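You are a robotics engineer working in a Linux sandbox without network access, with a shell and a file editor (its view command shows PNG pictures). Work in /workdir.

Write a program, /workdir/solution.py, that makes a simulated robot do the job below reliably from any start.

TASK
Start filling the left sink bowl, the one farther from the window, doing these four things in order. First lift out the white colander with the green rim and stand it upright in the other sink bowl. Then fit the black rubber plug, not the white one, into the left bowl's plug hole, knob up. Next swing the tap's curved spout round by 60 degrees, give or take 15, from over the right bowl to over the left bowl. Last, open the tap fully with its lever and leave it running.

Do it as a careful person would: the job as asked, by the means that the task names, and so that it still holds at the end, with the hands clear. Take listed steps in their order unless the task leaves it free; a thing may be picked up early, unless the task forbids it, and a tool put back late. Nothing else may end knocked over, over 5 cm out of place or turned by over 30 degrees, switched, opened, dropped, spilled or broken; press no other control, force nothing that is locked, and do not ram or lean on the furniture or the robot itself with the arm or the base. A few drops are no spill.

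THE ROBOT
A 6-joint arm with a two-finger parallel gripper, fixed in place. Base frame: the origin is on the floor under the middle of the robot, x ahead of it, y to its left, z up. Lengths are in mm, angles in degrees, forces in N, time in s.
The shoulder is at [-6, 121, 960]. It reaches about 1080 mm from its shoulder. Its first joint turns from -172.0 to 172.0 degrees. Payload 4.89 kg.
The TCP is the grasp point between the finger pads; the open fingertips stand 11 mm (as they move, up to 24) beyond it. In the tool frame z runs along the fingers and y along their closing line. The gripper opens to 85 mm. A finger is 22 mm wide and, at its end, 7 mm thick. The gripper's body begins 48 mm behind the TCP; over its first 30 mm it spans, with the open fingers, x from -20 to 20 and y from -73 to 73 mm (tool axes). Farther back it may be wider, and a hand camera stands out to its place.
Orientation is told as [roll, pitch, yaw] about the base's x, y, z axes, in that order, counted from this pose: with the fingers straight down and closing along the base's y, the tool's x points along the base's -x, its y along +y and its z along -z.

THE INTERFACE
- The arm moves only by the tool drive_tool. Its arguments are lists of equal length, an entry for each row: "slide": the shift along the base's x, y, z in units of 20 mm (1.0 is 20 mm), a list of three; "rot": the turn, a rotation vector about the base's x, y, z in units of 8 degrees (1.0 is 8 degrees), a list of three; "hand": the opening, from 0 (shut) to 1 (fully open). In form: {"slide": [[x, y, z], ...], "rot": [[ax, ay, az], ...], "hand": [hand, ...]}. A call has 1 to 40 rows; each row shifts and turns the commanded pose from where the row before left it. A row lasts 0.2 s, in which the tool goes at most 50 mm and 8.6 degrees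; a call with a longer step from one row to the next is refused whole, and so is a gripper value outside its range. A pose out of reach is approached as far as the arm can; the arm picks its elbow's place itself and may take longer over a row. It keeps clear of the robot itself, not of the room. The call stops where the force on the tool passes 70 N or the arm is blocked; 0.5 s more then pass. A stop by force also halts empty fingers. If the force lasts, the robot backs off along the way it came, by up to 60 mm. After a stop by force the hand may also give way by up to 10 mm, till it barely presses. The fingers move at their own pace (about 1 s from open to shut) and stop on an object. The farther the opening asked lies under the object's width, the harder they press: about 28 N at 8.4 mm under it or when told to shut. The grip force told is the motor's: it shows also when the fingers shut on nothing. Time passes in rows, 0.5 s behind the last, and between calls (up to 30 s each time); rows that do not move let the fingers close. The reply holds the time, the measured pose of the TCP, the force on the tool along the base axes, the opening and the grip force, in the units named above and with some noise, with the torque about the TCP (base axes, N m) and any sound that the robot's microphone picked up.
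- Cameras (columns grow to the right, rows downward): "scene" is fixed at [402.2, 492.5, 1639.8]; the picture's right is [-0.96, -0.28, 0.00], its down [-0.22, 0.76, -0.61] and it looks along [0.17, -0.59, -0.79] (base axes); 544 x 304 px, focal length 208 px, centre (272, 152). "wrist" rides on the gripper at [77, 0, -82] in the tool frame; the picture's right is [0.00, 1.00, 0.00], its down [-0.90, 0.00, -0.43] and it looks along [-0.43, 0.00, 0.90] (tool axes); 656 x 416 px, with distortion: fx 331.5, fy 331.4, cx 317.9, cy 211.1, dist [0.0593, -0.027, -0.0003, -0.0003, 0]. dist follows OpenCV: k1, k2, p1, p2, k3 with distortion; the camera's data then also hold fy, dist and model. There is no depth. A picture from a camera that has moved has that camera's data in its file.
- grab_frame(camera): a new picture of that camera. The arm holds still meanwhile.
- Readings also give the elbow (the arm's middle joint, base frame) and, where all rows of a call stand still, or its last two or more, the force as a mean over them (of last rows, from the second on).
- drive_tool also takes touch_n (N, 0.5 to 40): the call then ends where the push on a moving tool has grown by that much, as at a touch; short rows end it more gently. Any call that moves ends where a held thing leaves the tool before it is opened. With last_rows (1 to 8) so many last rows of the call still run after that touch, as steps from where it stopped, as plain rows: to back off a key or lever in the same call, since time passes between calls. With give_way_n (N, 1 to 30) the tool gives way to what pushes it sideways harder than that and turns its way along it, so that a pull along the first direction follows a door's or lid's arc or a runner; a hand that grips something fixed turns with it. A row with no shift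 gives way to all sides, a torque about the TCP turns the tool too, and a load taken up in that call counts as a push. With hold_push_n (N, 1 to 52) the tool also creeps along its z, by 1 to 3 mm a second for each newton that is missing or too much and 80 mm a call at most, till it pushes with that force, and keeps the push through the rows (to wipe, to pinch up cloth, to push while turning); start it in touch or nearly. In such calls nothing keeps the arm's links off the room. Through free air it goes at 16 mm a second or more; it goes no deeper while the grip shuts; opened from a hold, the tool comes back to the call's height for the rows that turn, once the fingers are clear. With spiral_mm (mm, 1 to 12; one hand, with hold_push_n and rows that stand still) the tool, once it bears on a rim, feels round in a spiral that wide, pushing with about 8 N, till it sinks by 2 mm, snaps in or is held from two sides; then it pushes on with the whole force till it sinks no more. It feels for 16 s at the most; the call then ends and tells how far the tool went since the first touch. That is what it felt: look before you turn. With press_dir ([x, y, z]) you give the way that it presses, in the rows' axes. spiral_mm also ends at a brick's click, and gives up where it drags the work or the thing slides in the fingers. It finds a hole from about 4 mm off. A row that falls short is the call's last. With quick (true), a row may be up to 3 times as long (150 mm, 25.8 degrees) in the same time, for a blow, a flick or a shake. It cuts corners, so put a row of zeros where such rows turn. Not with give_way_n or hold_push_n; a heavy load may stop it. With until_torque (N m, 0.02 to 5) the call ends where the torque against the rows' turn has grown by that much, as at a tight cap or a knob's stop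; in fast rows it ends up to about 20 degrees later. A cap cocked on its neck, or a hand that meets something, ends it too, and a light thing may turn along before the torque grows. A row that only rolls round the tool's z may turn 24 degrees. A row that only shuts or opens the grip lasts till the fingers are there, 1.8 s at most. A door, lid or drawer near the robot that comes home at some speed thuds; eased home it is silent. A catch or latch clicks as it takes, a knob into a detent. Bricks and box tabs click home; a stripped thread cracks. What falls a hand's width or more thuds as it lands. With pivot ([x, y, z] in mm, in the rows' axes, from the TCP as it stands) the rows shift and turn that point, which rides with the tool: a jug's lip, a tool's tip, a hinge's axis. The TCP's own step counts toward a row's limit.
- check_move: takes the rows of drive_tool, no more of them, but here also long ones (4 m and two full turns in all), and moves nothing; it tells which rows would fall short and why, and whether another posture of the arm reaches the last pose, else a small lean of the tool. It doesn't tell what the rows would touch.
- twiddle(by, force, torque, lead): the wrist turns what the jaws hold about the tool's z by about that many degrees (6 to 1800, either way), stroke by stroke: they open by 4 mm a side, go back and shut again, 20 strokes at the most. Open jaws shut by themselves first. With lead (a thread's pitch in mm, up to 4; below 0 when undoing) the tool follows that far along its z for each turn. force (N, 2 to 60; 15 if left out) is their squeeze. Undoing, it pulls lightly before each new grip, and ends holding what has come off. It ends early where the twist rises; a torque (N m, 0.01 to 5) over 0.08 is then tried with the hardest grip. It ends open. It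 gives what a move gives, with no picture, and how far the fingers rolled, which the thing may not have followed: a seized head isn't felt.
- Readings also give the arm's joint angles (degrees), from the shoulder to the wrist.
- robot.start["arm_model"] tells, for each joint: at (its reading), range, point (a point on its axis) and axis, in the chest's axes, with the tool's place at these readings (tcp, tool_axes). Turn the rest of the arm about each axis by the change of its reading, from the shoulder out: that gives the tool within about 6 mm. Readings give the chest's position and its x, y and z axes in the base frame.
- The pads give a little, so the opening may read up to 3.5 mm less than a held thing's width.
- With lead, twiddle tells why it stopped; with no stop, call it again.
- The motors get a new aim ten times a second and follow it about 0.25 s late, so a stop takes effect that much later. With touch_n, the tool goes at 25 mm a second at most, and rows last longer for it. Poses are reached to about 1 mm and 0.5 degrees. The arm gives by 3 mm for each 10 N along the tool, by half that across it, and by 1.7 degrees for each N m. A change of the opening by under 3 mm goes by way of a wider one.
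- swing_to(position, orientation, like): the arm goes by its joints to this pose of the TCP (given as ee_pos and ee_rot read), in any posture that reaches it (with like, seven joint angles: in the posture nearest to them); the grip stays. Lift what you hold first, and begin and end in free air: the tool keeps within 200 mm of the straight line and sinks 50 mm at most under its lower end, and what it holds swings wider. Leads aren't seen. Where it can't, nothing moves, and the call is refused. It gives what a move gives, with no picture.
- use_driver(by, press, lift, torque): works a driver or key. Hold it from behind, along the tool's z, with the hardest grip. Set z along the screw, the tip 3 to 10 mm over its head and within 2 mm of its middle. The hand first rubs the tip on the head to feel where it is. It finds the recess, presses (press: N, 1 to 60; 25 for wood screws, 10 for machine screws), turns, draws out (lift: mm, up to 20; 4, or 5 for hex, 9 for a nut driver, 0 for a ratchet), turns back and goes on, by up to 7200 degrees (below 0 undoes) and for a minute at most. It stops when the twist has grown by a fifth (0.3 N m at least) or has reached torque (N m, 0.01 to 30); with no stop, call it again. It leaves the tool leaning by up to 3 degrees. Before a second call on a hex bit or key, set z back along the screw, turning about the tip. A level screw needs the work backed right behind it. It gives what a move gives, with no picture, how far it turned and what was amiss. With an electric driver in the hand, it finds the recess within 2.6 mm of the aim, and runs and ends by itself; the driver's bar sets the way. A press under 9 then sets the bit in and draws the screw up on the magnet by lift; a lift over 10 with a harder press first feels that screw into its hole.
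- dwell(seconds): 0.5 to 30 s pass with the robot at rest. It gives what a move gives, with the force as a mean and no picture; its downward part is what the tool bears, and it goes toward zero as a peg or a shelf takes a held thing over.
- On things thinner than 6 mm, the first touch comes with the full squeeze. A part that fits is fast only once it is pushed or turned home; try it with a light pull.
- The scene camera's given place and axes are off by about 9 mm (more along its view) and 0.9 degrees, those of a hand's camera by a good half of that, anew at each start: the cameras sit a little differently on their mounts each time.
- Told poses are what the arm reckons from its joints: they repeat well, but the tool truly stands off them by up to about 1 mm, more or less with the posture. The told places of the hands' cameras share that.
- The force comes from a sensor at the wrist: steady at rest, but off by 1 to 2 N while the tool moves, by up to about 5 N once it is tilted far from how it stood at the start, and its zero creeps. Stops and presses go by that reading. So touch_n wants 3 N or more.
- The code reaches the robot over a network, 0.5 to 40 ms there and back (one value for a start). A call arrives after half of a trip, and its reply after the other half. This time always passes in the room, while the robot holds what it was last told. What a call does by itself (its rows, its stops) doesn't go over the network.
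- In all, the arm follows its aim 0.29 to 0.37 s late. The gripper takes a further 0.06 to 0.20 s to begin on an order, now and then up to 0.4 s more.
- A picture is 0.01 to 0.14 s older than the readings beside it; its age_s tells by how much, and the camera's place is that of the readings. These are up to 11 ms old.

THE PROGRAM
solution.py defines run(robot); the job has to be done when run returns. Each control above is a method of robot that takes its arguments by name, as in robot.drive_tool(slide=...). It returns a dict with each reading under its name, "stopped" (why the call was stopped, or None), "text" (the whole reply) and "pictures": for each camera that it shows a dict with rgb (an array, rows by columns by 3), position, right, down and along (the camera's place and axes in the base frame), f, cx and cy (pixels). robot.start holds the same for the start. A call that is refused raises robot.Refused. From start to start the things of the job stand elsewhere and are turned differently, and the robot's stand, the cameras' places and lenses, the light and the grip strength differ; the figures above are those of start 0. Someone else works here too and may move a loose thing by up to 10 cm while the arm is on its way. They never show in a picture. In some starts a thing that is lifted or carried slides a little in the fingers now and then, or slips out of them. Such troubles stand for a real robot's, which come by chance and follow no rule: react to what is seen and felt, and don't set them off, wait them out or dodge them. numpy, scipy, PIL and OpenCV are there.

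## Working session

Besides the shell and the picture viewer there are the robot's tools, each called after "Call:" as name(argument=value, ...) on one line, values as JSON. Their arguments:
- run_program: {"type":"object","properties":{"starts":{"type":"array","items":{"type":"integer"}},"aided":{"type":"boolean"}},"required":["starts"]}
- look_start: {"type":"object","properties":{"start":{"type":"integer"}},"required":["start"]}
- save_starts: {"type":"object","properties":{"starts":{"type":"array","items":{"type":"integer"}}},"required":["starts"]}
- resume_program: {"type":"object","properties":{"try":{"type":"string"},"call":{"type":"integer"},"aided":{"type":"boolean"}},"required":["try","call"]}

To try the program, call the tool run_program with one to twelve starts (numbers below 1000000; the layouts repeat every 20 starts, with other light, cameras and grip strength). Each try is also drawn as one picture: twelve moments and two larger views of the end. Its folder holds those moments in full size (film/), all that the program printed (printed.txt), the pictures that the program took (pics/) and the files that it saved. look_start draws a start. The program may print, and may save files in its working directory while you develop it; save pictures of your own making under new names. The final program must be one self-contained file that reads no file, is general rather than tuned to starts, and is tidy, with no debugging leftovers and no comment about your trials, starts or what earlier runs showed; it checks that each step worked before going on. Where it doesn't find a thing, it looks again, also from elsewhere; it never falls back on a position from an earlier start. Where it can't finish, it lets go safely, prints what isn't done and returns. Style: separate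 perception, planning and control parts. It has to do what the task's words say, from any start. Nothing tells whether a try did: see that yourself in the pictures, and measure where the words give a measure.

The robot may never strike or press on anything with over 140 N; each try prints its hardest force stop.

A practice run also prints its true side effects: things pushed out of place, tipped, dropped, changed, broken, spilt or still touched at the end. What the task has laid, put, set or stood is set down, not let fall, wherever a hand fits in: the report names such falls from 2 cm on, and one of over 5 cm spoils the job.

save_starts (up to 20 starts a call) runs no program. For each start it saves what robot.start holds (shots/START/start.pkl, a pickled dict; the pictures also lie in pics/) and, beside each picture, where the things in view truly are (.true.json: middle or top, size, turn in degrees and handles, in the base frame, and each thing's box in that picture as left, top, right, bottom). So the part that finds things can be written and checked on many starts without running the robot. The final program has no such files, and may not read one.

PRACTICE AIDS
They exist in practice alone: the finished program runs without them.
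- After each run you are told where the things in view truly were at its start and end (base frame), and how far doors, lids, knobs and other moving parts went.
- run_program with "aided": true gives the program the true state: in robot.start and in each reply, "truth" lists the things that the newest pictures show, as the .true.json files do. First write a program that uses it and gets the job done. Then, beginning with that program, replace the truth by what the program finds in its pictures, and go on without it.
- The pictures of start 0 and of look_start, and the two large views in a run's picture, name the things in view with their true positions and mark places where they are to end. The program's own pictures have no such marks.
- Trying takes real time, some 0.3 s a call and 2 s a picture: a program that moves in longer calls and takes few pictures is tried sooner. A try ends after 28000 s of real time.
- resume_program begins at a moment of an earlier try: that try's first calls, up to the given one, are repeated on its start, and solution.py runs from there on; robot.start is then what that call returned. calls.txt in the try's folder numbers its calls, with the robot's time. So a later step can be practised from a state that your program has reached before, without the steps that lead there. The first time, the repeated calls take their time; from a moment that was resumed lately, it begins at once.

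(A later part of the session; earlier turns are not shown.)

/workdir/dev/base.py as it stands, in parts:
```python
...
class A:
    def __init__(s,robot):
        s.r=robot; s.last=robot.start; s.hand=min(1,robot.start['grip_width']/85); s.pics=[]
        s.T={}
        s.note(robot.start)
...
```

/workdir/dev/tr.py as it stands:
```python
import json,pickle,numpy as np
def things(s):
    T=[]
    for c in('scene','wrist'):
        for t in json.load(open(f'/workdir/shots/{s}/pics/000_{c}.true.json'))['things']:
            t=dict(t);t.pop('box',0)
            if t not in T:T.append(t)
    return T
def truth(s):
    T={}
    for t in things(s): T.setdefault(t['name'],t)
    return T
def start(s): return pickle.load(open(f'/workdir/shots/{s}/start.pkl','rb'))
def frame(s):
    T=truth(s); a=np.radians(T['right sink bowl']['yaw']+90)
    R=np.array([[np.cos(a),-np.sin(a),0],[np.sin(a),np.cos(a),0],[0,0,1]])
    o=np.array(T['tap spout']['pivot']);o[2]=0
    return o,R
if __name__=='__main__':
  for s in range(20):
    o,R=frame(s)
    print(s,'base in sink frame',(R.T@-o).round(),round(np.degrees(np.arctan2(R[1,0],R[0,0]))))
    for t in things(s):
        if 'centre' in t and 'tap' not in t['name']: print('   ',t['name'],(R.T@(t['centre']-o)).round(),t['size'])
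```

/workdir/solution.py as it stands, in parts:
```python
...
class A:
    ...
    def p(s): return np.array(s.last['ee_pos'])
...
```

```bash
cd /workdir; mkdir -p src; cat > src/1_model.py <<'E'
"""Start filling the left sink bowl: move the colander, fit the plug, swing the spout, open the tap.

Lengths are in mm, angles in degrees, forces in N. Once the sink has been found, all work is done
in the sink frame: origin on the floor under the spout's axis, x toward the wall, y to the left.
"""
from dataclasses import dataclass

import cv2
import numpy as np
from scipy.ndimage import gaussian_filter1d, map_coordinates
from scipy.optimize import least_squares, minimize
from scipy.spatial.transform import Rotation

# ======================================================================================
# Geometry, and the shapes of the things
# ======================================================================================

UP = np.array([0.0, 0.0, 1.0])
FINGERS_DOWN = np.diag([-1.0, 1.0, -1.0])

COUNTER_Z, COUNTER_FRONT, WALL_X = 900.0, -609.0, 135.0
SINK_FRONT, SINK_LEFT = -444.0, 328.0
BOWL_FLOOR_Z, BOWL_CORNER = 755.0, 78.0
DRAIN = np.array([-154.0, 157.0, 749.0])

RIM_RADIUS, RIM_HEIGHT, FOOT_RADIUS, WALL_SLOPE = 76.5, 82.0, 45.0, 12.0
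PLUG_RADIUS, PLUG_EDGE_HEIGHT, KNOB_HEIGHT, KNOB_WIDTH = 33.5, 3.0, 21.5, 20.5

SPOUT_RADIUS, SPOUT_SWING = 12.0, 59.0
SPOUT_CURVE = np.array([(4, 1026), (17, 1067), (32, 1097), (53, 1122), (81, 1136), (106, 1139),
                        (126, 1133), (145, 1122), (161, 1109), (170, 1094), (173, 1078),
                        (174, 1062)], float)
LEVER_PIVOT = np.array([-23.6, -7.0, 989.0])
LEVER_AXIS = np.array([-0.953, -0.115, -0.280])
LEVER_WIRES = np.array([[(-32.9, -24.0, 996.8), (-18.5, -93.9, 977.7)],
                        [(-16.3, -23.5, 1001.7), (-2.4, -92.2, 981.1)]])
LEVER_TRAVEL = 28.0


def unit(vectors):
    return vectors / np.maximum(np.linalg.norm(vectors, axis=-1, keepdims=True), 1e-9)


def turn(axis, angle):
    """Rotation matrix about an axis."""
    return Rotation.from_rotvec(unit(np.asarray(axis, float)) * angle, degrees=True).as_matrix()


def level(azimuth):
    """Horizontal unit vector(s) toward an azimuth."""
    a = np.radians(azimuth)
    return np.stack([np.cos(a), np.sin(a), np.zeros_like(a)], -1)


def azimuth_of(vector):
    return np.degrees(np.arctan2(vector[..., 1], vector[..., 0]))


def tool_axes(heading, tilt=0.0, roll=0.0):
    """Fingers pointing down, raised by `tilt` toward `heading` and rolled about themselves."""
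    return turn(UP, heading) @ turn([0, -1, 0], tilt) @ turn(UP, roll) @ FINGERS_DOWN


class Pose:
    """A rigid placement: a position and a matrix whose columns are the axes."""

    def __init__(self, position=(0, 0, 0), axes=np.eye(3)):
        self.position, self.axes = np.array(position, float), np.array(axes, float)

    def __matmul__(self, other):
        return Pose(self.apply(other.position), self.axes @ other.axes)

    def apply(self, points):
        return np.asarray(points) @ self.axes.T + self.position

    def inverse(self):
        return Pose(-self.position @ self.axes, self.axes.T)

    def shifted(self, offset):
        return Pose(self.position + offset, self.axes)

    def at_height(self, z):
        return Pose([*self.position[:2], z], self.axes)

    def backed(self, distance):
        """This pose drawn back along its own z."""
        return self.shifted(-distance * self.axes[:, 2])

    def step_to(self, other):
        """Shift and rotation vector that lead to another pose."""
        return (other.position - self.position,
                Rotation.from_matrix(other.axes @ self.axes.T).as_rotvec(degrees=True))

    def line_to(self, other, stride, turn_stride=8.0):
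        """Evenly spaced poses on the straight way to another one, which is the last."""
        shift, spin = self.step_to(other)
        angle = np.linalg.norm(spin)
        count = int(np.ceil(max(np.linalg.norm(shift) / stride, angle / turn_stride, 1)))
        return [Pose(self.position + shift * k / count, turn(spin, angle * k / count) @ self.axes)
                for k in range(1, count + 1)]


@dataclass
class Circle:
    """The colander's rim or the plug's edge; the normal points to the thing's upper side."""
    centre: np.ndarray
    normal: np.ndarray

    @property
    def tilt(self):
        return np.degrees(np.arccos(np.clip(self.normal[2], -1, 1)))

    @property
    def pose(self):
        return Pose(self.centre, turn(np.cross(UP, self.normal), self.tilt))

    def moved(self, pose):
        return Circle(pose.apply(self.centre), pose.axes @ self.normal)


@dataclass
class Bowl:
    """A sink bowl's mouth: a rectangle with round corners."""
    centre: tuple
    half: tuple

    def inset(self, points):
        """How far points lie inside the mouth, seen from above."""
        q = np.abs(np.asarray(points)[..., :2] - self.centre) - self.half + BOWL_CORNER
        return BOWL_CORNER - np.linalg.norm(np.maximum(q, 0), axis=-1) - np.minimum(q.max(-1), 0)

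    def outline(self):
        """Points round the mouth and their outward normals."""
        straight = np.append(np.subtract(self.half, BOWL_CORNER), 0)
        points, normals = [], []
        for side in range(0, 360, 90):
            start, end = (np.sign(level(side + d)) * straight for d in (-45.0, 45.0))
            along = np.linspace(start, end, int(np.linalg.norm(end - start) / 12))
            spokes = level(side + np.r_[np.zeros(len(along)), np.arange(9.0, 90, 9)])
            points.append(np.vstack([along, [end] * 9]) + BOWL_CORNER * spokes)
            normals.append(spokes)
        return np.vstack(points) + [*self.centre, COUNTER_Z], np.vstack(normals)


LEFT_BOWL = Bowl((-187.0, 155.0), (197.0, 142.0))
RIGHT_BOWL = Bowl((-187.0, -152.0), (198.0, 131.0))


def spout_line(azimuth):
    """Middle line of the spout when it points toward an azimuth, ending at the nozzle."""
    return np.outer(SPOUT_CURVE[:, 0], level(azimuth)) + np.outer(SPOUT_CURVE[:, 1], UP)


def on_lever(points, angle):
    """Where points of the shut lever are once it is lifted by an angle."""
    return (points - LEVER_PIVOT) @ turn(LEVER_AXIS, angle).T + LEVER_PIVOT


E
cat > src/2a_camera.py <<'E'
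# ======================================================================================
# Perception
# ======================================================================================

class View:
    """A picture with its camera, placed in a given frame and corrected for its mounting error."""

    def __init__(self, picture, on_hand, frame=Pose(), mount=Pose()):
        self.picture, self.on_hand = picture, on_hand
        self.rgb = np.asarray(picture["rgb"], np.float32)
        self.shade = np.log(self.rgb.mean(-1) + 10)
        self.focal = np.array([picture["f"], picture.get("fy", picture["f"])], float)
        self.middle = np.array([picture["cx"], picture["cy"]], float)
        self.distortion = np.array(picture.get("dist", np.zeros(5)), float)
        axes = np.column_stack([picture["right"], picture["down"], picture["along"]])
        self.told = frame.inverse() @ Pose(picture["position"], Rotation.from_matrix(axes).as_matrix())
        self.pose = self.told @ mount

    def project(self, points):
        """Pixels of points; those behind the camera land far outside the picture."""
        q = self.pose.inverse().apply(points)
        x, y = (q[..., i] / np.maximum(q[..., 2], 1.0) for i in (0, 1))
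        k1, k2, p1, p2, k3 = self.distortion
        r2 = np.minimum(x * x + y * y, 2.0)
        gain = 1 + r2 * (k1 + r2 * (k2 + r2 * k3))
        bent = np.stack([x * gain + 2 * p1 * x * y + p2 * (r2 + 2 * x * x),
                         y * gain + 2 * p2 * x * y + p1 * (r2 + 2 * y * y)], -1)
        ahead = (q[..., 2] > 1.0) & (x * x + y * y < 9.0)
        return np.where(ahead[..., None], bent * self.focal + self.middle, -1e4)

    def rays(self, pixels):
        flat = ((np.asarray(pixels, float) - self.middle) / self.focal).reshape(-1, 1, 2)
        flat = cv2.undistortPoints(flat, np.eye(3), self.distortion).reshape(-1, 2)
        return unit(np.column_stack([flat, np.ones(len(flat))])) @ self.pose.axes.T

    def on_plane(self, pixels, point, normal=UP):
        """Where the rays through pixels meet a plane."""
        rays = self.rays(pixels)
        reach = (point - self.pose.position) @ normal / (rays @ normal)
        return self.pose.position + rays * reach[:, None]

    def shows(self, pixels):
        """Whether pixels lie inside the picture and clear of the fingers."""
        height, width = self.shade.shape
        bottom = self.middle[1] + 0.1 * self.focal[1] if self.on_hand else height - 2
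        u, v = pixels[..., 0], pixels[..., 1]
        return (u > 1) & (u < width - 2) & (v > 1) & (v < bottom)

    def top_down(self, grid):
        """The log brightness on a grid, and where it is seen."""
        pixels = self.project(grid.points).astype(np.float32)
        image = cv2.remap(self.shade, pixels[..., 0], pixels[..., 1], cv2.INTER_LINEAR,
                          borderMode=cv2.BORDER_REPLICATE)
        return image, self.shows(pixels)


class Grid:
    """A level lattice of points; rows run along x and columns along y."""

    def __init__(self, low, high, z, pitch):
        self.low, self.z, self.pitch = np.array(low[:2], float), z, pitch
        x, y = np.meshgrid(*(np.arange(low[i], high[i], pitch) for i in (0, 1)), indexing="ij")
        self.points = np.stack([x, y, np.full(x.shape, z)], -1)

    def cells(self, points):
        return (points[..., :2] - self.low) / self.pitch

    def point(self, cell):
        return np.append(self.low + np.asarray(cell) * self.pitch, self.z)


def blur(image, sigma):
    return cv2.GaussianBlur(image, (0, 0), sigma)


def sample(image, cells):
    """Values of an image at fractional (row, column) places."""
    return map_coordinates(image, np.moveaxis(cells, -1, 0), order=1, mode="nearest")


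def peak(scores):
    """Place, to a fraction of a cell, and value of the highest score."""
    cell = np.array(np.unravel_index(np.argmax(scores), scores.shape))
    place, top = cell.astype(float), scores[tuple(cell)]
    for axis, step in enumerate(np.eye(scores.ndim, dtype=int)):
        if 0 < cell[axis] < scores.shape[axis] - 1:
            before, after = scores[tuple(cell - step)], scores[tuple(cell + step)]
            place[axis] += 0.5 * (after - before) / max(2 * top - before - after, 1e-9)
    return place, float(top)


E
cat > src/2b_sink.py <<'E'
# ---- The sink ----

def edge_maps(view, grid):
    """Top-down edges: the direction of rising brightness, and that direction with its angle doubled."""
    image, seen = view.top_down(grid)
    gx, gy = np.gradient(blur(image, 1.2))
    size = np.sqrt(gx * gx + gy * gy + 0.03 ** 2)
    gx, gy = gx / size, gy / size
    seen = cv2.erode(seen.astype(np.uint8), np.ones((5, 5), np.uint8))
    return (np.dstack([gx, gy, gx * gx - gy * gy, 2 * gx * gy]) * seen[..., None]).astype(np.float32)


def sink_outline():
    """Points on the edges of sink and counter, their normals, and whether that side is the brighter."""
    parts = [(*bowl.outline(), False) for bowl in (LEFT_BOWL, RIGHT_BOWL)]
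    for start, end, bright in (((SINK_FRONT, -350), (SINK_FRONT, SINK_LEFT), 180.0),
                               ((SINK_FRONT, SINK_LEFT), (SINK_FRONT + 85, SINK_LEFT), 90.0),
                               ((COUNTER_FRONT, -350), (COUNTER_FRONT, SINK_LEFT), 0.0)):
        count = int(np.linalg.norm(np.subtract(end, start)) / 10)
        parts.append((np.linspace([*start, COUNTER_Z], [*end, COUNTER_Z], count),
                      np.tile(level(bright), (count, 1)), True))
    return (np.vstack([p[0] for p in parts]), np.vstack([p[1] for p in parts]),
            np.concatenate([np.full(len(p[0]), p[2]) for p in parts]))


SINK_OUTLINE = sink_outline()


def expected_edges(pose):
    """The sink's edge points at a pose, with the weights that match them against edge maps."""
    points, normals, signed = SINK_OUTLINE
    nx, ny, _ = (normals @ pose.axes.T).T
    weights = np.column_stack([nx * signed, ny * signed, (nx * nx - ny * ny) * ~signed, 2 * nx * ny * ~signed])
    return pose.apply(points), weights / len(points)


def search_sink(views):
    """Rough pose of the sink anywhere round the robot, or None."""
    grid, half = Grid((-2000, -2000), (2000, 2000), COUNTER_Z, 10.0), 75
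    maps = sum(edge_maps(view, grid) for view in views)
    maps /= np.maximum(np.linalg.norm(maps[..., :2], axis=-1, keepdims=True), 1)
    best, best_score = None, 0.3
    for yaw in np.arange(0, 360, 3.0):
        points, weights = expected_edges(Pose(axes=turn(UP, yaw)))
        template = np.zeros((2 * half + 1, 2 * half + 1, 4), np.float32)
        np.add.at(template, tuple(np.rint(points[:, :2] / grid.pitch + half).astype(int).T), weights)
        cell, score = peak(cv2.matchTemplate(maps, template, cv2.TM_CCORR))
        DBG.append((yaw, score, grid.point(cell + half)))  #DEV
        if score > best_score:
            best, best_score = Pose(grid.point(cell + half), turn(UP, yaw)).at_height(0), score
    return best


def refine_sink(views, pitches):
    """Correction to the frame that the views are given in, and how well the sink's edges then fit."""
    def pose_of(x):
        return Pose([x[0], x[1], 0], turn(UP, x[2] / 6))

    def misfit(x, grid, maps):
        points, weights = expected_edges(pose_of(x))
        return -sum(sample(maps[..., k], grid.cells(points)) @ weights[:, k] for k in range(4))

    x, fit = np.zeros(3), None
    for pitch in pitches:
        grid = Grid((-700, -450), (100, 450), COUNTER_Z, pitch)
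        maps = sum(edge_maps(view, grid) for view in views)
        maps /= np.maximum(sum(view.shows(view.project(grid.points)) for view in views), 1)[..., None]
        simplex = x + 2 * pitch * np.vstack([np.zeros(3), np.eye(3)])
        fit = minimize(misfit, x, (grid, maps), "Nelder-Mead", options={"initial_simplex": simplex, "xatol": 0.05})
        x = fit.x
    return pose_of(x), -fit.fun


E
cat > dev/build.py <<'E'
import glob,sys
def source(dev=True):
    t=''.join(open(f).read() for f in sorted(glob.glob('/workdir/src/*.py')))
    if not dev: t=''.join(l for l in t.splitlines(True) if '#DEV' not in l)
    return t
if __name__=='__main__':
    if sys.argv[1:]==['final']: open('/workdir/solution.py','w').write(source(False))
    else: open('/workdir/solution.py','w').write(source()+'\nDBG=[]\n'+''.join(open(f).read() for f in sys.argv[1:]))
E
cat > dev/S.py <<'E'
import sys; sys.path.insert(0,'/workdir/dev')
from build import source
open('/workdir/dev/_all.py','w').write(source()+'\nDBG=[]\n')
from _all import *
np.set_printoptions(suppress=True,precision=2,linewidth=200)
E
cat > dev/t_sink.py <<'E'
from S import *
import tr,time
for s in range(int(sys.argv[1]),int(sys.argv[2])):
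    d=tr.start(s);o,R=tr.frame(s);T=Pose(o,R);DBG.clear();t=time.time()
    mk=lambda f:[View(p,c=='wrist',f) for c,p in d['pictures'].items()]
    P=search_sink(mk(Pose()))
    b=max(DBG,key=lambda a:a[1]);sec=max(a[1] for a in DBG if abs((a[0]-b[0]+180)%360-180)>15)
    if P is None: print(s,'none',b);continue
    c,sc=refine_sink(mk(P),(8,4));Q=P@c
    e=lambda P:np.r_[(T.inverse()@P).apply([-300,0,0])[:2]+[300,0],T.step_to(P)[1][2]]
    print(s,round(b[1],2),round(sec,2),e(P),e(Q),round(sc,2),round(time.time()-t,1))
E
python3 dev/t_sink.py 0 60
```

```text
0 0.76 0.53 [-9.53 -4.58  0.  ] [ 2.44 -3.6   0.01] 0.69 1.6
1 0.65 0.48 [-9.84 -2.39 -3.  ] [-6.09  4.72 -0.54] 0.62 1.6
2 0.67 0.52 [-8.73 20.36 -0.  ] [-5.86 13.04  0.25] 0.73 1.6
3 0.73 0.48 [-0.24  7.42 -0.  ] [ 1.54 -0.59  1.05] 0.65 1.6
4 0.66 0.45 [ 4.49 26.15 -0.  ] [ 3.81 15.58 -0.14] 0.62 1.6
5 0.69 0.54 [2.8  3.31 0.  ] [ 2.96 -6.94  1.27] 0.68 1.6
6 0.74 0.51 [ 16.56 -18.42   0.  ] [17.47 -9.34  0.71] 0.74 1.6
7 0.68 0.48 [ 5.71 11.16 -0.  ] [5.84 2.39 1.03] 0.62 1.6
8 0.74 0.5 [ 6.48  2.14 -0.  ] [3.21 6.94 0.25] 0.72 1.6
9 0.75 0.48 [-10.46  -9.51   3.  ] [-8.18 -2.23  0.55] 0.77 1.6
10 0.68 0.5 [15.92  8.9   3.  ] [13.8  13.53  1.52] 0.64 1.6
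11 0.73 0.51 [-15.44   0.54  -0.  ] [-11.08  -0.83  -0.15] 0.68 1.6
12 0.69 0.53 [ -9.89 -21.16   0.  ] [-4.89 -8.27  0.  ] 0.7 1.6
13 0.66 0.51 [ -0.69 -38.01  -0.  ] [ -4.69 -15.03   0.  ] 0.63 1.6
14 0.72 0.53 [ 5.94 -4.43 -0.  ] [ 1.67  2.65 -0.82] 0.73 1.6
15 0.68 0.55 [-20.18  13.22  -0.  ] [-7.2  14.21  0.  ] 0.59 1.7
16 0.65 0.41 [-9.8  16.81 -0.  ] [-8.86  8.71  1.11] 0.64 1.7
17 0.71 0.54 [ 3.5  24.08  0.  ] [ 4.37 20.6   0.04] 0.73 1.6
18 0.57 0.42 [ 2.61  7.46 -0.  ] [ 4.13  7.22 -0.26] 0.61 1.6
19 0.65 0.45 [  6.55 -13.21   0.  ] [  8.98 -13.34  -0.51] 0.61 1.6
20 0.81 0.53 [ 3.21 16.33  3.  ] [ 3.14 19.24  0.91] 0.79 1.7Traceback (most recent call last):
  File "/workdir/dev/t_sink.py", line 4, in <module>
    d=tr.start(s);o,R=tr.frame(s);T=Pose(o,R);DBG.clear();t=time.time()
                      ~~~~~~~~^^^
  File "/workdir/dev/tr.py", line 15, in frame
    T=truth(s); a=np.radians(T['right sink bowl']['yaw']+90)
                             ~^^^^^^^^^^^^^^^^^^^
KeyError: 'right sink bowl'
```

```bash
cd /workdir; sed -i 's/T=truth(s); a=np/T=truth(s%20); a=np/' dev/tr.py
python3 - <<'E'
f='src/2b_sink.py';t=open(f).read()
t=t.replace('''        cell, score = peak(cv2.matchTemplate(maps, template, cv2.TM_CCORR))
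        DBG.append((yaw, score, grid.point(cell + half)))  #DEV
''','''        robot_in_front = grid.points[half:-half, half:-half] @ level(yaw) > -COUNTER_FRONT
        cell, score = peak(cv2.matchTemplate(maps, template, cv2.TM_CCORR) * robot_in_front)
        DBG.append((yaw, score, cell, cv2.matchTemplate(maps, template, cv2.TM_CCORR) * robot_in_front))  #DEV
''')
open(f,'w').write(t)
f='dev/t_sink.py';t=open(f).read()
t=t.replace("    if P is None:","    M=np.max([a[3] for a in DBG],0);i,j=b[2].astype(int);M[i-10:i+10,j-10:j+10]=0;sec=M.max()\n    if P is None:")
t=t.replace("e(P),e(Q),round(sc,2),round(time.time()-t,1))","e(Q).round(),round(sc,2),end=' | ' if s%3!=2 else '\\n')")
open(f,'w').write(t)
E
python3 dev/t_sink.py 0 60
```

```text
0 0.76 0.58 [ 2. -4.  0.] 0.69 | 1 0.65 0.5 [-6.  5. -1.] 0.62 | 2 0.67 0.5 [-6. 13.  0.] 0.73
3 0.73 0.63 [ 2. -1.  1.] 0.65 | 4 0.66 0.49 [ 4. 16. -0.] 0.62 | 5 0.69 0.58 [ 3. -7.  1.] 0.68
6 0.74 0.59 [17. -9.  1.] 0.74 | 7 0.68 0.52 [6. 2. 1.] 0.62 | 8 0.74 0.57 [3. 7. 0.] 0.72
9 0.75 0.58 [-8. -2.  1.] 0.77 | 10 0.68 0.6 [14. 14.  2.] 0.64 | 11 0.73 0.54 [-11.  -1.  -0.] 0.68
12 0.69 0.57 [-5. -8.  0.] 0.7 | 13 0.66 0.48 [ -5. -15.   0.] 0.63 | 14 0.72 0.67 [ 2.  3. -1.] 0.73
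15 0.68 0.56 [-7. 14.  0.] 0.59 | 16 0.65 0.5 [-9.  9.  1.] 0.64 | 17 0.71 0.57 [ 4. 21.  0.] 0.73
18 0.57 0.47 [ 4.  7. -0.] 0.61 | 19 0.65 0.5 [  9. -13.  -1.] 0.61 | 20 0.81 0.65 [ 3. 19.  1.] 0.79
21 0.53 0.48 [  4. 315.   1.] 0.41 | 22 0.7 0.48 [-19.  18.  -1.] 0.56 | 23 0.71 0.54 [ -6. -26.   1.] 0.68
24 0.68 0.53 [-9. -2. -1.] 0.74 | 25 0.74 0.62 [-7. 10.  0.] 0.75 | 26 0.76 0.57 [ 6. 15.  2.] 0.73
27 0.76 0.49 [-11.  35.   0.] 0.6 | 28 0.63 0.59 [ 4. -7.  1.] 0.58 | 29 0.7 0.62 [-1.  2. -0.] 0.7
30 0.75 0.55 [ -3. -25.   1.] 0.72 | 31 0.69 0.61 [-1. -7.  0.] 0.76 | 32 0.67 0.59 [ 1. 16.  0.] 0.63
33 0.75 0.49 [-3. -1.  0.] 0.65 | 34 0.68 0.53 [-17.  22.   1.] 0.62 | 35 0.68 0.51 [ 9. 17.  1.] 0.66
36 0.57 0.51 [-5. -3.  1.] 0.46 | 37 0.72 0.5 [  3. -16.   2.] 0.6 | 38 0.61 0.57 [-1. -8.  1.] 0.61
39 0.8 0.65 [ 5. -4. -1.] 0.69 | 40 0.66 0.55 [12.  5.  1.] 0.61 | 41 0.74 0.6 [-22.   4.  -0.] 0.71
42 0.68 0.65 [ -12. -305.    0.] 0.53 | 43 0.72 0.7 [-4. -5.  0.] 0.63 | 44 0.69 0.57 [-1. 28. -0.] 0.58
45 0.73 0.58 [-8.  1.  0.] 0.74 | 46 0.79 0.59 [-2.  0. -0.] 0.71 | 47 0.75 0.57 [-3. -8.  0.] 0.63
48 0.74 0.54 [-18.  -0.  -0.] 0.68 | 49 0.69 0.63 [ 3. 23.  1.] 0.66 | 50 0.74 0.6 [25.  7.  1.] 0.65
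51 0.71 0.53 [ -1. -11.  -1.] 0.7 | 52 0.75 0.56 [-3.  4.  1.] 0.75 | 53 0.69 0.49 [-8.  2.  2.] 0.54
54 0.71 0.68 [   7. -307.    0.] 0.53 | 55 0.78 0.58 [-4. -2.  0.] 0.81 | 56 0.65 0.53 [ 0. -7.  0.] 0.66
57 0.8 0.56 [4. 5. 0.] 0.79 | 58 0.72 0.51 [-2. -6. -0.] 0.8 | 59 0.77 0.63 [  1. -16.  -0.] 0.69
```

```bash
cd /workdir; cat > dev/t_col.py <<'E'
from S import *
import tr
ims=[]
for s in list(range(0,60)):
    d=tr.start(s);c=np.array(tr.truth(s%20)['colander']['centre'])
    v=View(d['pictures']['scene'],False)
    g=Grid(c-200,c+200,837,4.);px=v.project(g.points).astype(np.float32)
    im=cv2.remap(v.rgb,px[...,0],px[...,1],1)
    r,gg,b=np.moveaxis(im+15,-1,0)
    teal=np.minimum(np.minimum(np.log(gg/r),2*np.log(b/r)), np.log(gg/r)-3*np.log(b/gg))
    ims.append(np.hstack([im[:,:,::-1],np.dstack([np.clip(teal*500,0,255)]*3)]))
cv2.imwrite('dev/a.png',np.vstack([np.hstack(ims[i*6:i*6+6]) for i in range(10)]))
E
python3 dev/t_col.py
```

```text
[ WARN:0@0.489] global loadsave.cpp:1063 imwrite_ Unsupported depth image for selected encoder is fallbacked to CV_8U.
```

View /workdir/dev/a.png

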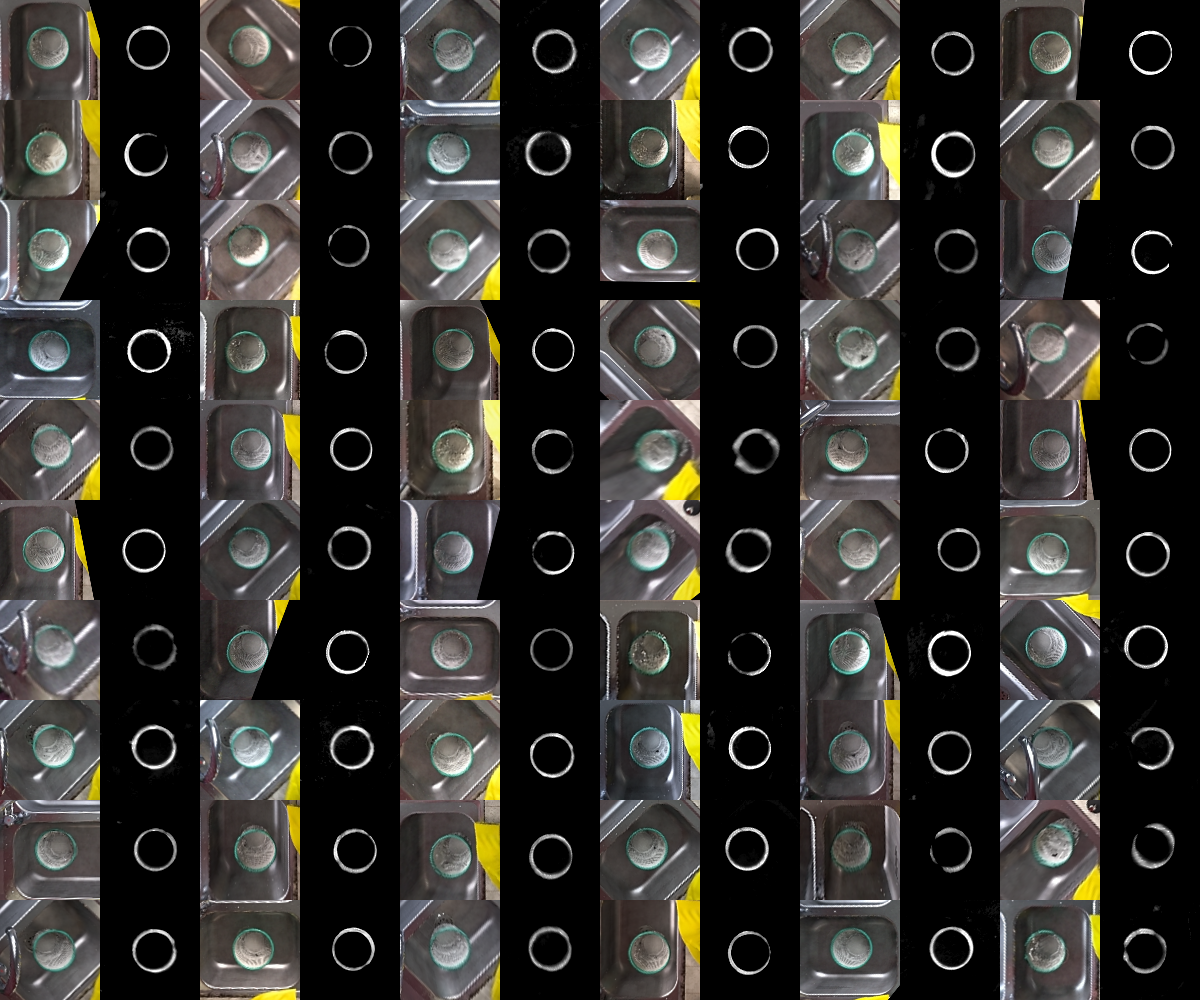

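```bash
cd /workdir; cat > dev/t_hand.py <<'E'
from S import *
import tr,pickle
ims=[]
C=[]
for s in range(60):
    d=tr.start(s);v=View(d['pictures']['scene'],False);q=v.pose.position-np.array(d['ee_pos'])-[0,0,90]
    if v.shows(v.project(np.array([d['ee_pos']])+[0,0,160]))[0]: C.append((abs(q[1])/np.linalg.norm(q),s))
for _,s in sorted(C)[::-1][:5]:
    d=tr.start(s);v=View(d['pictures']['scene'],False)
    Z,X=np.meshgrid(np.arange(-230,40,.5),np.arange(-150,150,.5),indexing='ij')
    P=Pose(d['ee_pos'],FINGERS_DOWN).apply(np.stack([X,0*X,Z],-1));px=v.project(P).astype(np.float32)
    im=(255*(cv2.remap(v.rgb,px[...,0],px[...,1],2).clip(0,255)/255)**.6).astype(np.uint8)[:,:,::-1].copy()
    for x in range(-140,150,20):
        for z in range(-220,40,20): cv2.circle(im,((x+150)*2,(z+230)*2),1,(0,255,0) if x%100 and z%100 else (0,0,255),-1)
    ims.append(im)
P=[p for p in pickle.load(open('runs/004_start0/pics.pkl','rb')) if p['cam']=='wrist'];m=np.load('dev/m3.npy')
v=View(P[7],True,Pose([921,206,0]),Pose(m[:3],Rotation.from_rotvec(m[3:],degrees=True).as_matrix()))
g=Grid(DRAIN-[54,60,0],DRAIN+[54,60,0],749,.2);px=v.project(g.points).astype(np.float32)
im=(255*(cv2.remap(v.rgb,px[...,0],px[...,1],2).clip(0,255)/255)**.6).astype(np.uint8)[:540,:600,::-1].copy()
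for x in range(0,600,50):
    for z in range(20,540,50): cv2.circle(im,(x,z),1,(0,255,0),-1)
ims.append(im)
cv2.imwrite('dev/a.png',np.vstack([np.hstack(ims[i*3:i*3+3]) for i in range(2)]))
E
python3 dev/t_hand.py
```

```text
(no output)
```

View /workdir/dev/a.png

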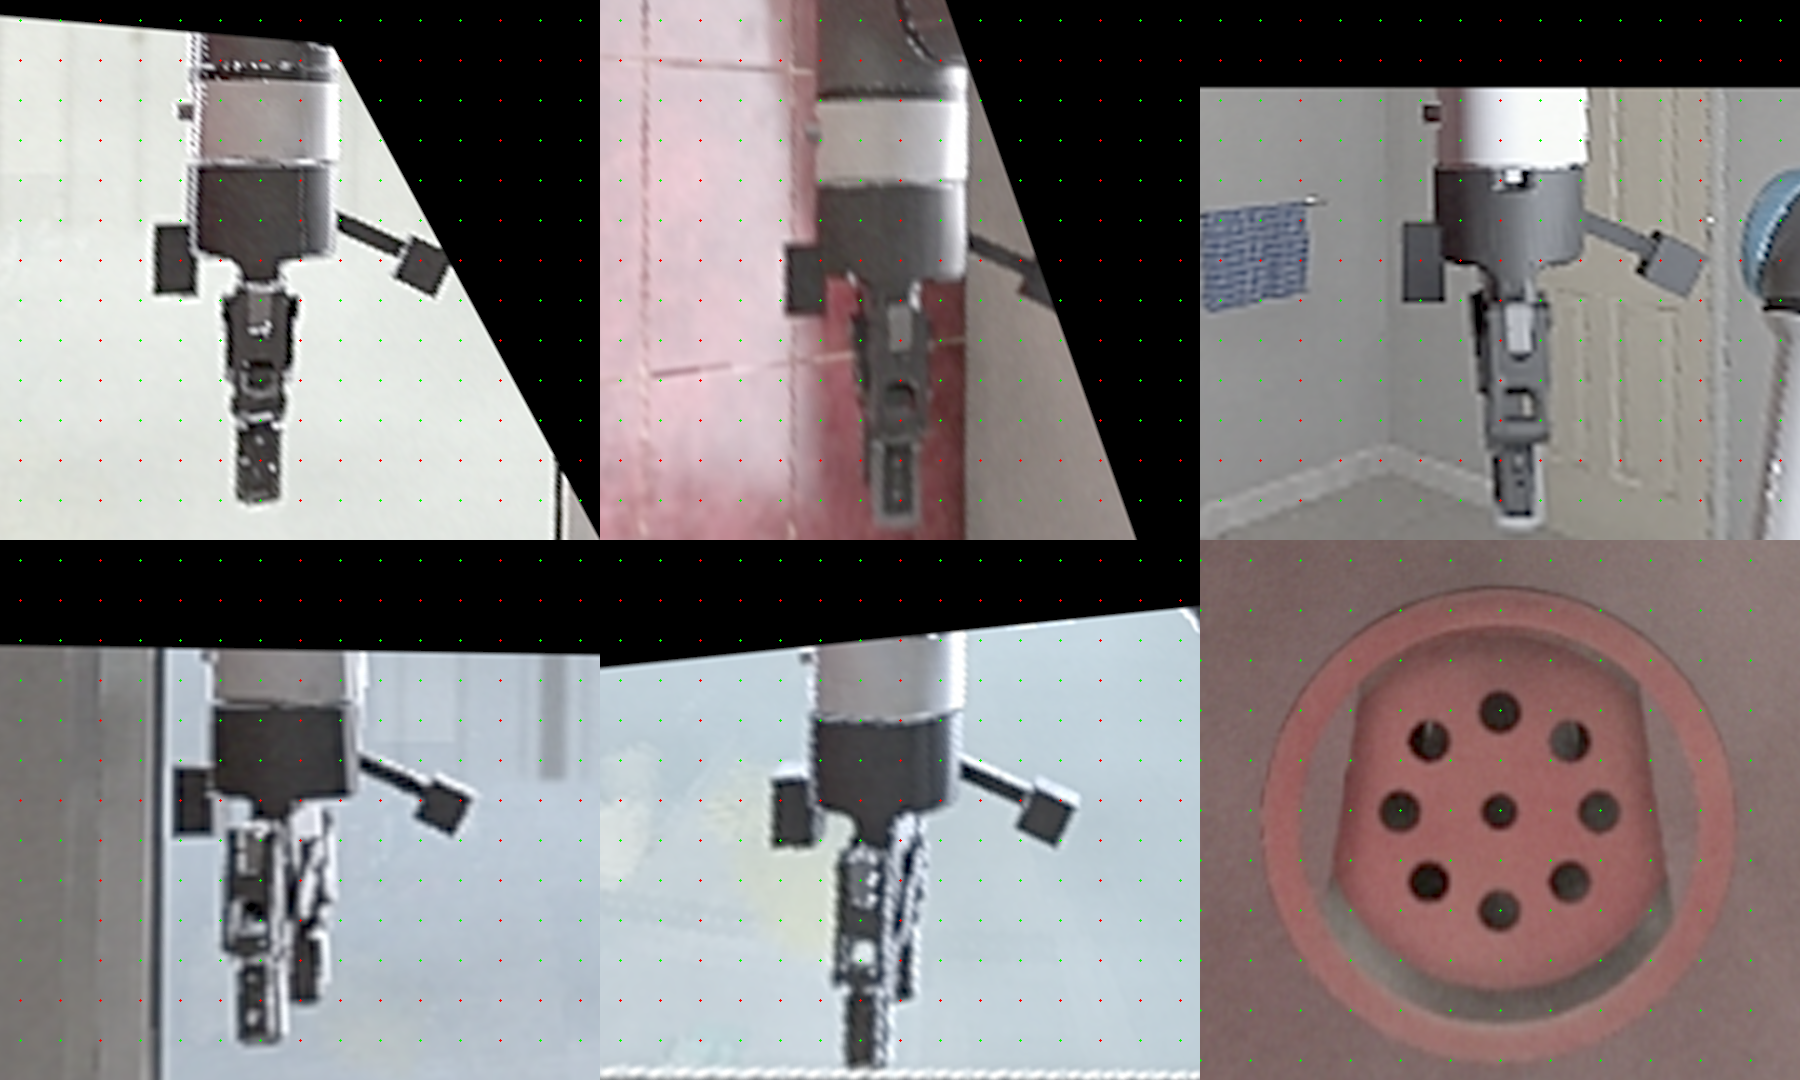

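```bash
cd /workdir; python3 - <<'E'
import re
f='src/1_model.py';t=open(f).read()
a=t.index('@dataclass\nclass Circle');b=t.index('@dataclass\nclass Bowl')
t=t[:a]+t[b:]
t=t.replace('''    def step_to(self, other):''','''    @property
    def tilt(self):
        """Angle of its z from the vertical."""
        return np.degrees(np.arccos(np.clip(self.axes[2, 2], -1, 1)))

    def levelled(self):
        """This pose turned the shortest way till its z points up."""
        return Pose(self.position, turn(np.cross(self.axes[:, 2], UP), self.tilt) @ self.axes)

    def step_to(self, other):''')
open(f,'w').write(t)
f='src/2a_camera.py';t=open(f).read()
t=t.replace('''    """A picture with its camera, placed in a given frame and corrected for its mounting error."""

    def __init__(self, picture, on_hand, frame=Pose(), mount=Pose()):
        self.picture, self.on_hand = picture, on_hand
''','''    """A picture with its camera, placed in a given frame and corrected for its mounting error.

    `opening` is the gap between the fingers for a picture from the hand, and None otherwise.
    """

    def __init__(self, picture, opening, frame=Pose(), mount=Pose()):
        self.picture, self.opening = picture, opening
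''')
t=t.replace('''        bottom = self.middle[1] + 0.1 * self.focal[1] if self.on_hand else height - 2
        u, v = pixels[..., 0], pixels[..., 1]
        return (u > 1) & (u < width - 2) & (v > 1) & (v < bottom)

    def top_down(self, grid):
        """The log brightness on a grid, and where it is seen."""
        pixels = self.project(grid.points).astype(np.float32)
        image = cv2.remap(self.shade, pixels[..., 0], pixels[..., 1], cv2.INTER_LINEAR,
                          borderMode=cv2.BORDER_REPLICATE)
        return image, self.shows(pixels)
''','''        inside = ((pixels > 1) & (pixels < (width - 2, height - 2))).all(-1)
        if self.opening is None:
            return inside
        x, y = np.moveaxis((pixels - self.middle) / self.focal, -1, 0)
        return inside & ((y < 0.03 + self.opening / 1200) | (np.abs(x) < (self.opening - 20) / 250))

    def top_down(self, grid, image=None):
        """An image (the log brightness if none is given) laid on a grid, and where that is seen."""
        pixels = self.project(grid.points).astype(np.float32)
        laid = cv2.remap(self.shade if image is None else image, pixels[..., 0], pixels[..., 1],
                         cv2.INTER_LINEAR, borderMode=cv2.BORDER_REPLICATE)
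        return laid, self.shows(pixels)
''')
t=t.replace('''    def project(self''','''    def placed(self, frame, mount):
        return View(self.picture, self.opening, frame, mount)

    def project(self''')
open(f,'w').write(t)
f='src/2b_sink.py';t=open(f).read()
a=t.index('def search_sink');b=t.index('def refine_sink')
t=t[:a]+'''def search_sink(views, colander):
    """Rough pose of the sink that faces the robot and has the colander in its left bowl, or None."""
    half = 95
    grid = Grid(colander - 1200, colander + 1200, COUNTER_Z, 8.0)
    origins = grid.points[half:-half, half:-half]
    maps = sum(edge_maps(view, grid) for view in views)
    maps /= np.maximum(np.linalg.norm(maps[..., :2], axis=-1, keepdims=True), 1)
    best, best_score = None, 0.4
    for yaw in np.arange(0, 360, 2.0):
        axes = turn(UP, yaw)
        possible = (origins @ axes[:, 0] > -COUNTER_FRONT) & (LEFT_BOWL.inset((colander - origins) @ axes) > 40)
        if not possible.any():
            continue
        points, weights = expected_edges(Pose(axes=axes))
        template = np.zeros((2 * half + 1, 2 * half + 1, 4), np.float32)
        np.add.at(template, tuple(np.rint(points[:, :2] / grid.pitch + half).astype(int).T), weights)
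        cell, score = peak(cv2.matchTemplate(maps, template, cv2.TM_CCORR) * possible)
        DBG.append((yaw, score))  #DEV
        if score > best_score:
            best, best_score = Pose(grid.point(cell + half), axes).at_height(0), score
    return best


'''+t[b:]
t+='''# ---- The hand camera's mounting ----

def counter_texture(view, grid):
    """The counter's fine speckle seen from above, and where there is any."""
    image, seen = view.top_down(grid)
    if seen.any():
        seen &= blur(image, 2) > np.median(image[seen]) - 0.7
    return blur(image, 1) - blur(image, 5), seen


def match_texture(first, second, grid, reach, half=15):
    """Pairs of points at which two top-down textures show the same patch."""
    usable = cv2.erode((first[1] & second[1]).astype(np.uint8), np.ones((2 * half + 7,) * 2, np.uint8))
    wide = half + reach
    pairs = []
    for row in range(wide, usable.shape[0] - wide, 14):
        for col in range(wide, usable.shape[1] - wide, 18):
            if not usable[row, col]:
                continue
            patch = first[0][row - half:row + half + 1, col - half:col + half + 1]
            window = second[0][row - wide:row + wide + 1, col - wide:col + wide + 1]
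            cell, score = peak(cv2.matchTemplate(window, patch, cv2.TM_CCOEFF_NORMED))
            if score > 0.6 and np.abs(cell - reach).max() < reach - 1:
                pairs.append([grid.point((row, col)), grid.point(cell - reach + (row, col))])
    return np.reshape(pairs, (-1, 2, 3))


def calibrate_mount(views):
    """The hand camera's offset from its told place that makes all views of the counter agree, or None."""
    def mount_of(x):
        return Pose(x[:3], turn(x[3:], np.linalg.norm(x[3:])))

    def gaps(x, matches):
        for view in views:
            view.pose = view.told @ mount_of(x)
        return np.vstack([a.on_plane(at_a, COUNTER_Z * UP) - b.on_plane(at_b, COUNTER_Z * UP)
                          for a, at_a, b, at_b in matches])[:, :2]

    def residuals(x, matches):
        return np.append(gaps(x, matches), 0.5 * x / (6, 6, 6, 0.6, 0.6, 0.6))

    x, agreeing = np.zeros(6), 0
    for reach in (36, 6):
        grid = Grid((COUNTER_FRONT + 8 - reach, -150), (SINK_FRONT - 8 + reach, 500), COUNTER_Z, 1.0)
        textures = [counter_texture(view, grid) for view in views]
        matches = []
        for i, j in zip(*np.triu_indices(len(views), 1)):
            pairs = match_texture(textures[i], textures[j], grid, reach)
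            if len(pairs) >= 5:
                matches.append((views[i], views[i].project(pairs[:, 0]), views[j], views[j].project(pairs[:, 1])))
        if len(matches) < 4:
            return None
        for loss, scale in (("soft_l1", 0.5), ("cauchy", 0.4)):
            x = least_squares(residuals, x, loss=loss, f_scale=scale, args=(matches,)).x
        agreeing = np.sum(np.linalg.norm(gaps(x, matches), axis=1) < 0.8)
        print('mount', x.round(2), agreeing, [len(m[1]) for m in matches], np.median(np.abs(gaps(x, matches))).round(2))  #DEV
    return mount_of(x) if agreeing >= 60 else None


'''
open(f,'w').write(t)
E
cat > src/2c_things.py <<'E'
# ---- Round things: their pose has the circle's middle as origin and z toward the upper side ----

SPOKES = level(np.arange(0, 360, 3.0))


def circle_misses(pose, radius, eye, rays):
    """By how much rays from a point pass a circle, with a sign for the side."""
    offsets = pose.apply(radius * SPOKES) - eye
    nearest = np.argmax(rays @ unit(offsets).T, axis=1)
    tangents = np.cross(UP, SPOKES[nearest]) @ pose.axes.T
    across = np.sum(offsets[nearest] * unit(np.cross(rays, tangents)), axis=1)
    direct = np.linalg.norm(np.cross(rays, offsets[nearest]), axis=1)
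    return np.sign(across) * np.maximum(np.abs(across), direct - 0.03 * radius)


def fit_circle(sightings, radius, guess, leeway, width):
    """Fit a circle to (view, pixels) pairs; gives its pose and the share of pixels within `width` of it.

    `leeway` is how far it may be expected off the guess: along its x, y, z and about its x, y.
    """
    bundles = [(view.pose.position, view.rays(pixels)) for view, pixels in sightings]

    def pose_of(x):
        return guess @ Pose(x[:3], turn([x[3], x[4], 0], np.hypot(x[3], x[4])))

    def misses(x):
        pose = pose_of(x)
        return np.concatenate([circle_misses(pose, radius, *bundle) for bundle in bundles]) / width

    def residuals(x):
        miss = misses(x)
        return np.append(np.sign(miss) * np.sqrt(np.log1p(miss * miss)), x / leeway)

    x = least_squares(residuals, np.zeros(5), x_scale=leeway, max_nfev=40).x
    return pose_of(x), np.mean(np.abs(misses(x)) < 1)


def ring_kernel(grid, radius, width):
    """Weights that average over a ring, and the ring's outward directions."""
    half = int((radius + 3 * width) / grid.pitch)
    offsets = np.moveaxis(np.mgrid[-half:half + 1, -half:half + 1], 0, -1) * grid.pitch
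    weights = np.exp(-0.5 * ((np.linalg.norm(offsets, axis=-1) - radius) / width) ** 2)
    return weights / weights.sum(), unit(offsets)


def ring_mean(image, grid, radius, width):
    return cv2.filter2D(image.astype(np.float32), -1, ring_kernel(grid, radius, width)[0])


# ---- The colander ----

def greenness(view):
    """How strongly each pixel has the rim's blue-green, with the colour cast taken out."""
    red, green, blue = np.moveaxis(np.log(blur(view.rgb, 0.6) + 15), -1, 0)
    green, blue = (c - red - np.clip(np.median(c - red), -0.1, 0.3) for c in (green, blue))
    return np.minimum(np.minimum(green, 2 * blue), 4 * green - 3 * blue).astype(np.float32)


def spot_colander(views):
    """Rough middle of a green ring that stands level at a bowl's depth, or None."""
    grid = Grid((-1300, -1300), (1300, 1300), BOWL_FLOOR_Z + RIM_HEIGHT, 4.0)
    best, best_score = None, 0.2
    for view in views:
        green, seen = view.top_down(grid, greenness(view))
        green = np.clip(green / 0.2, 0, 1) * seen
        beside = ring_mean(green, grid, RIM_RADIUS - 28, 6) + ring_mean(green, grid, RIM_RADIUS + 28, 6)
        cell, score = peak(ring_mean(green, grid, RIM_RADIUS, 3) - beside)
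        DBG.append(('col', score))  #DEV
        if score > best_score:
            best, best_score = grid.point(cell), score
    return best


def rim_pixels(view):
    """Some hundred pixels of the green rim, or None."""
    green = greenness(view)
    mask = (green > max(0.16, 0.45 * np.percentile(green, 99.9))).astype(np.uint8)
    count, labels, stats, _ = cv2.connectedComponentsWithStats(cv2.dilate(mask, np.ones((5, 5), np.uint8)))
    spans = np.append(0, np.hypot(stats[1:, 2], stats[1:, 3]))
    pixels = np.argwhere(mask & (spans > max(50, 0.4 * spans.max()))[labels])[:, ::-1]
    return pixels[np.linspace(0, len(pixels) - 1, 400).astype(int)] if len(pixels) > 150 else None


def rim_guesses(view, pixels):
    """Poses, tipped every way, at about the distance that the rim's size in the picture tells."""
    rays = view.rays(pixels)
    a, b = np.unravel_index(np.argmin(rays @ rays.T), (len(rays),) * 2)
    centre = view.pose.position + unit(rays[a] + rays[b]) * 2 * RIM_RADIUS / np.linalg.norm(rays[a] - rays[b])
    return [Pose(centre)] + [Pose(centre, turn(level(float(way)), 60)) for way in range(0, 360, 60)]


def fit_rim(views, guess=None, leeway=(40, 40, 40, 30, 30)):
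    """Pose of the colander's rim in these views, or None."""
    sightings = [(view, rim_pixels(view)) for view in views]
    if any(pixels is None for _, pixels in sightings):
        return None
    best, best_share = None, 0.75
    for start in [guess] if guess else rim_guesses(*sightings[0]):
        pose, share = fit_circle(sightings, RIM_RADIUS, start, np.array(leeway, float), 5.0)
        print('  rim', pose.position.round(1), round(pose.tilt, 1), round(share, 2))  #DEV
        if share > best_share:
            best, best_share = pose, share
        if share > 0.97:
            break
    return best


# ---- The plug and its hole ----

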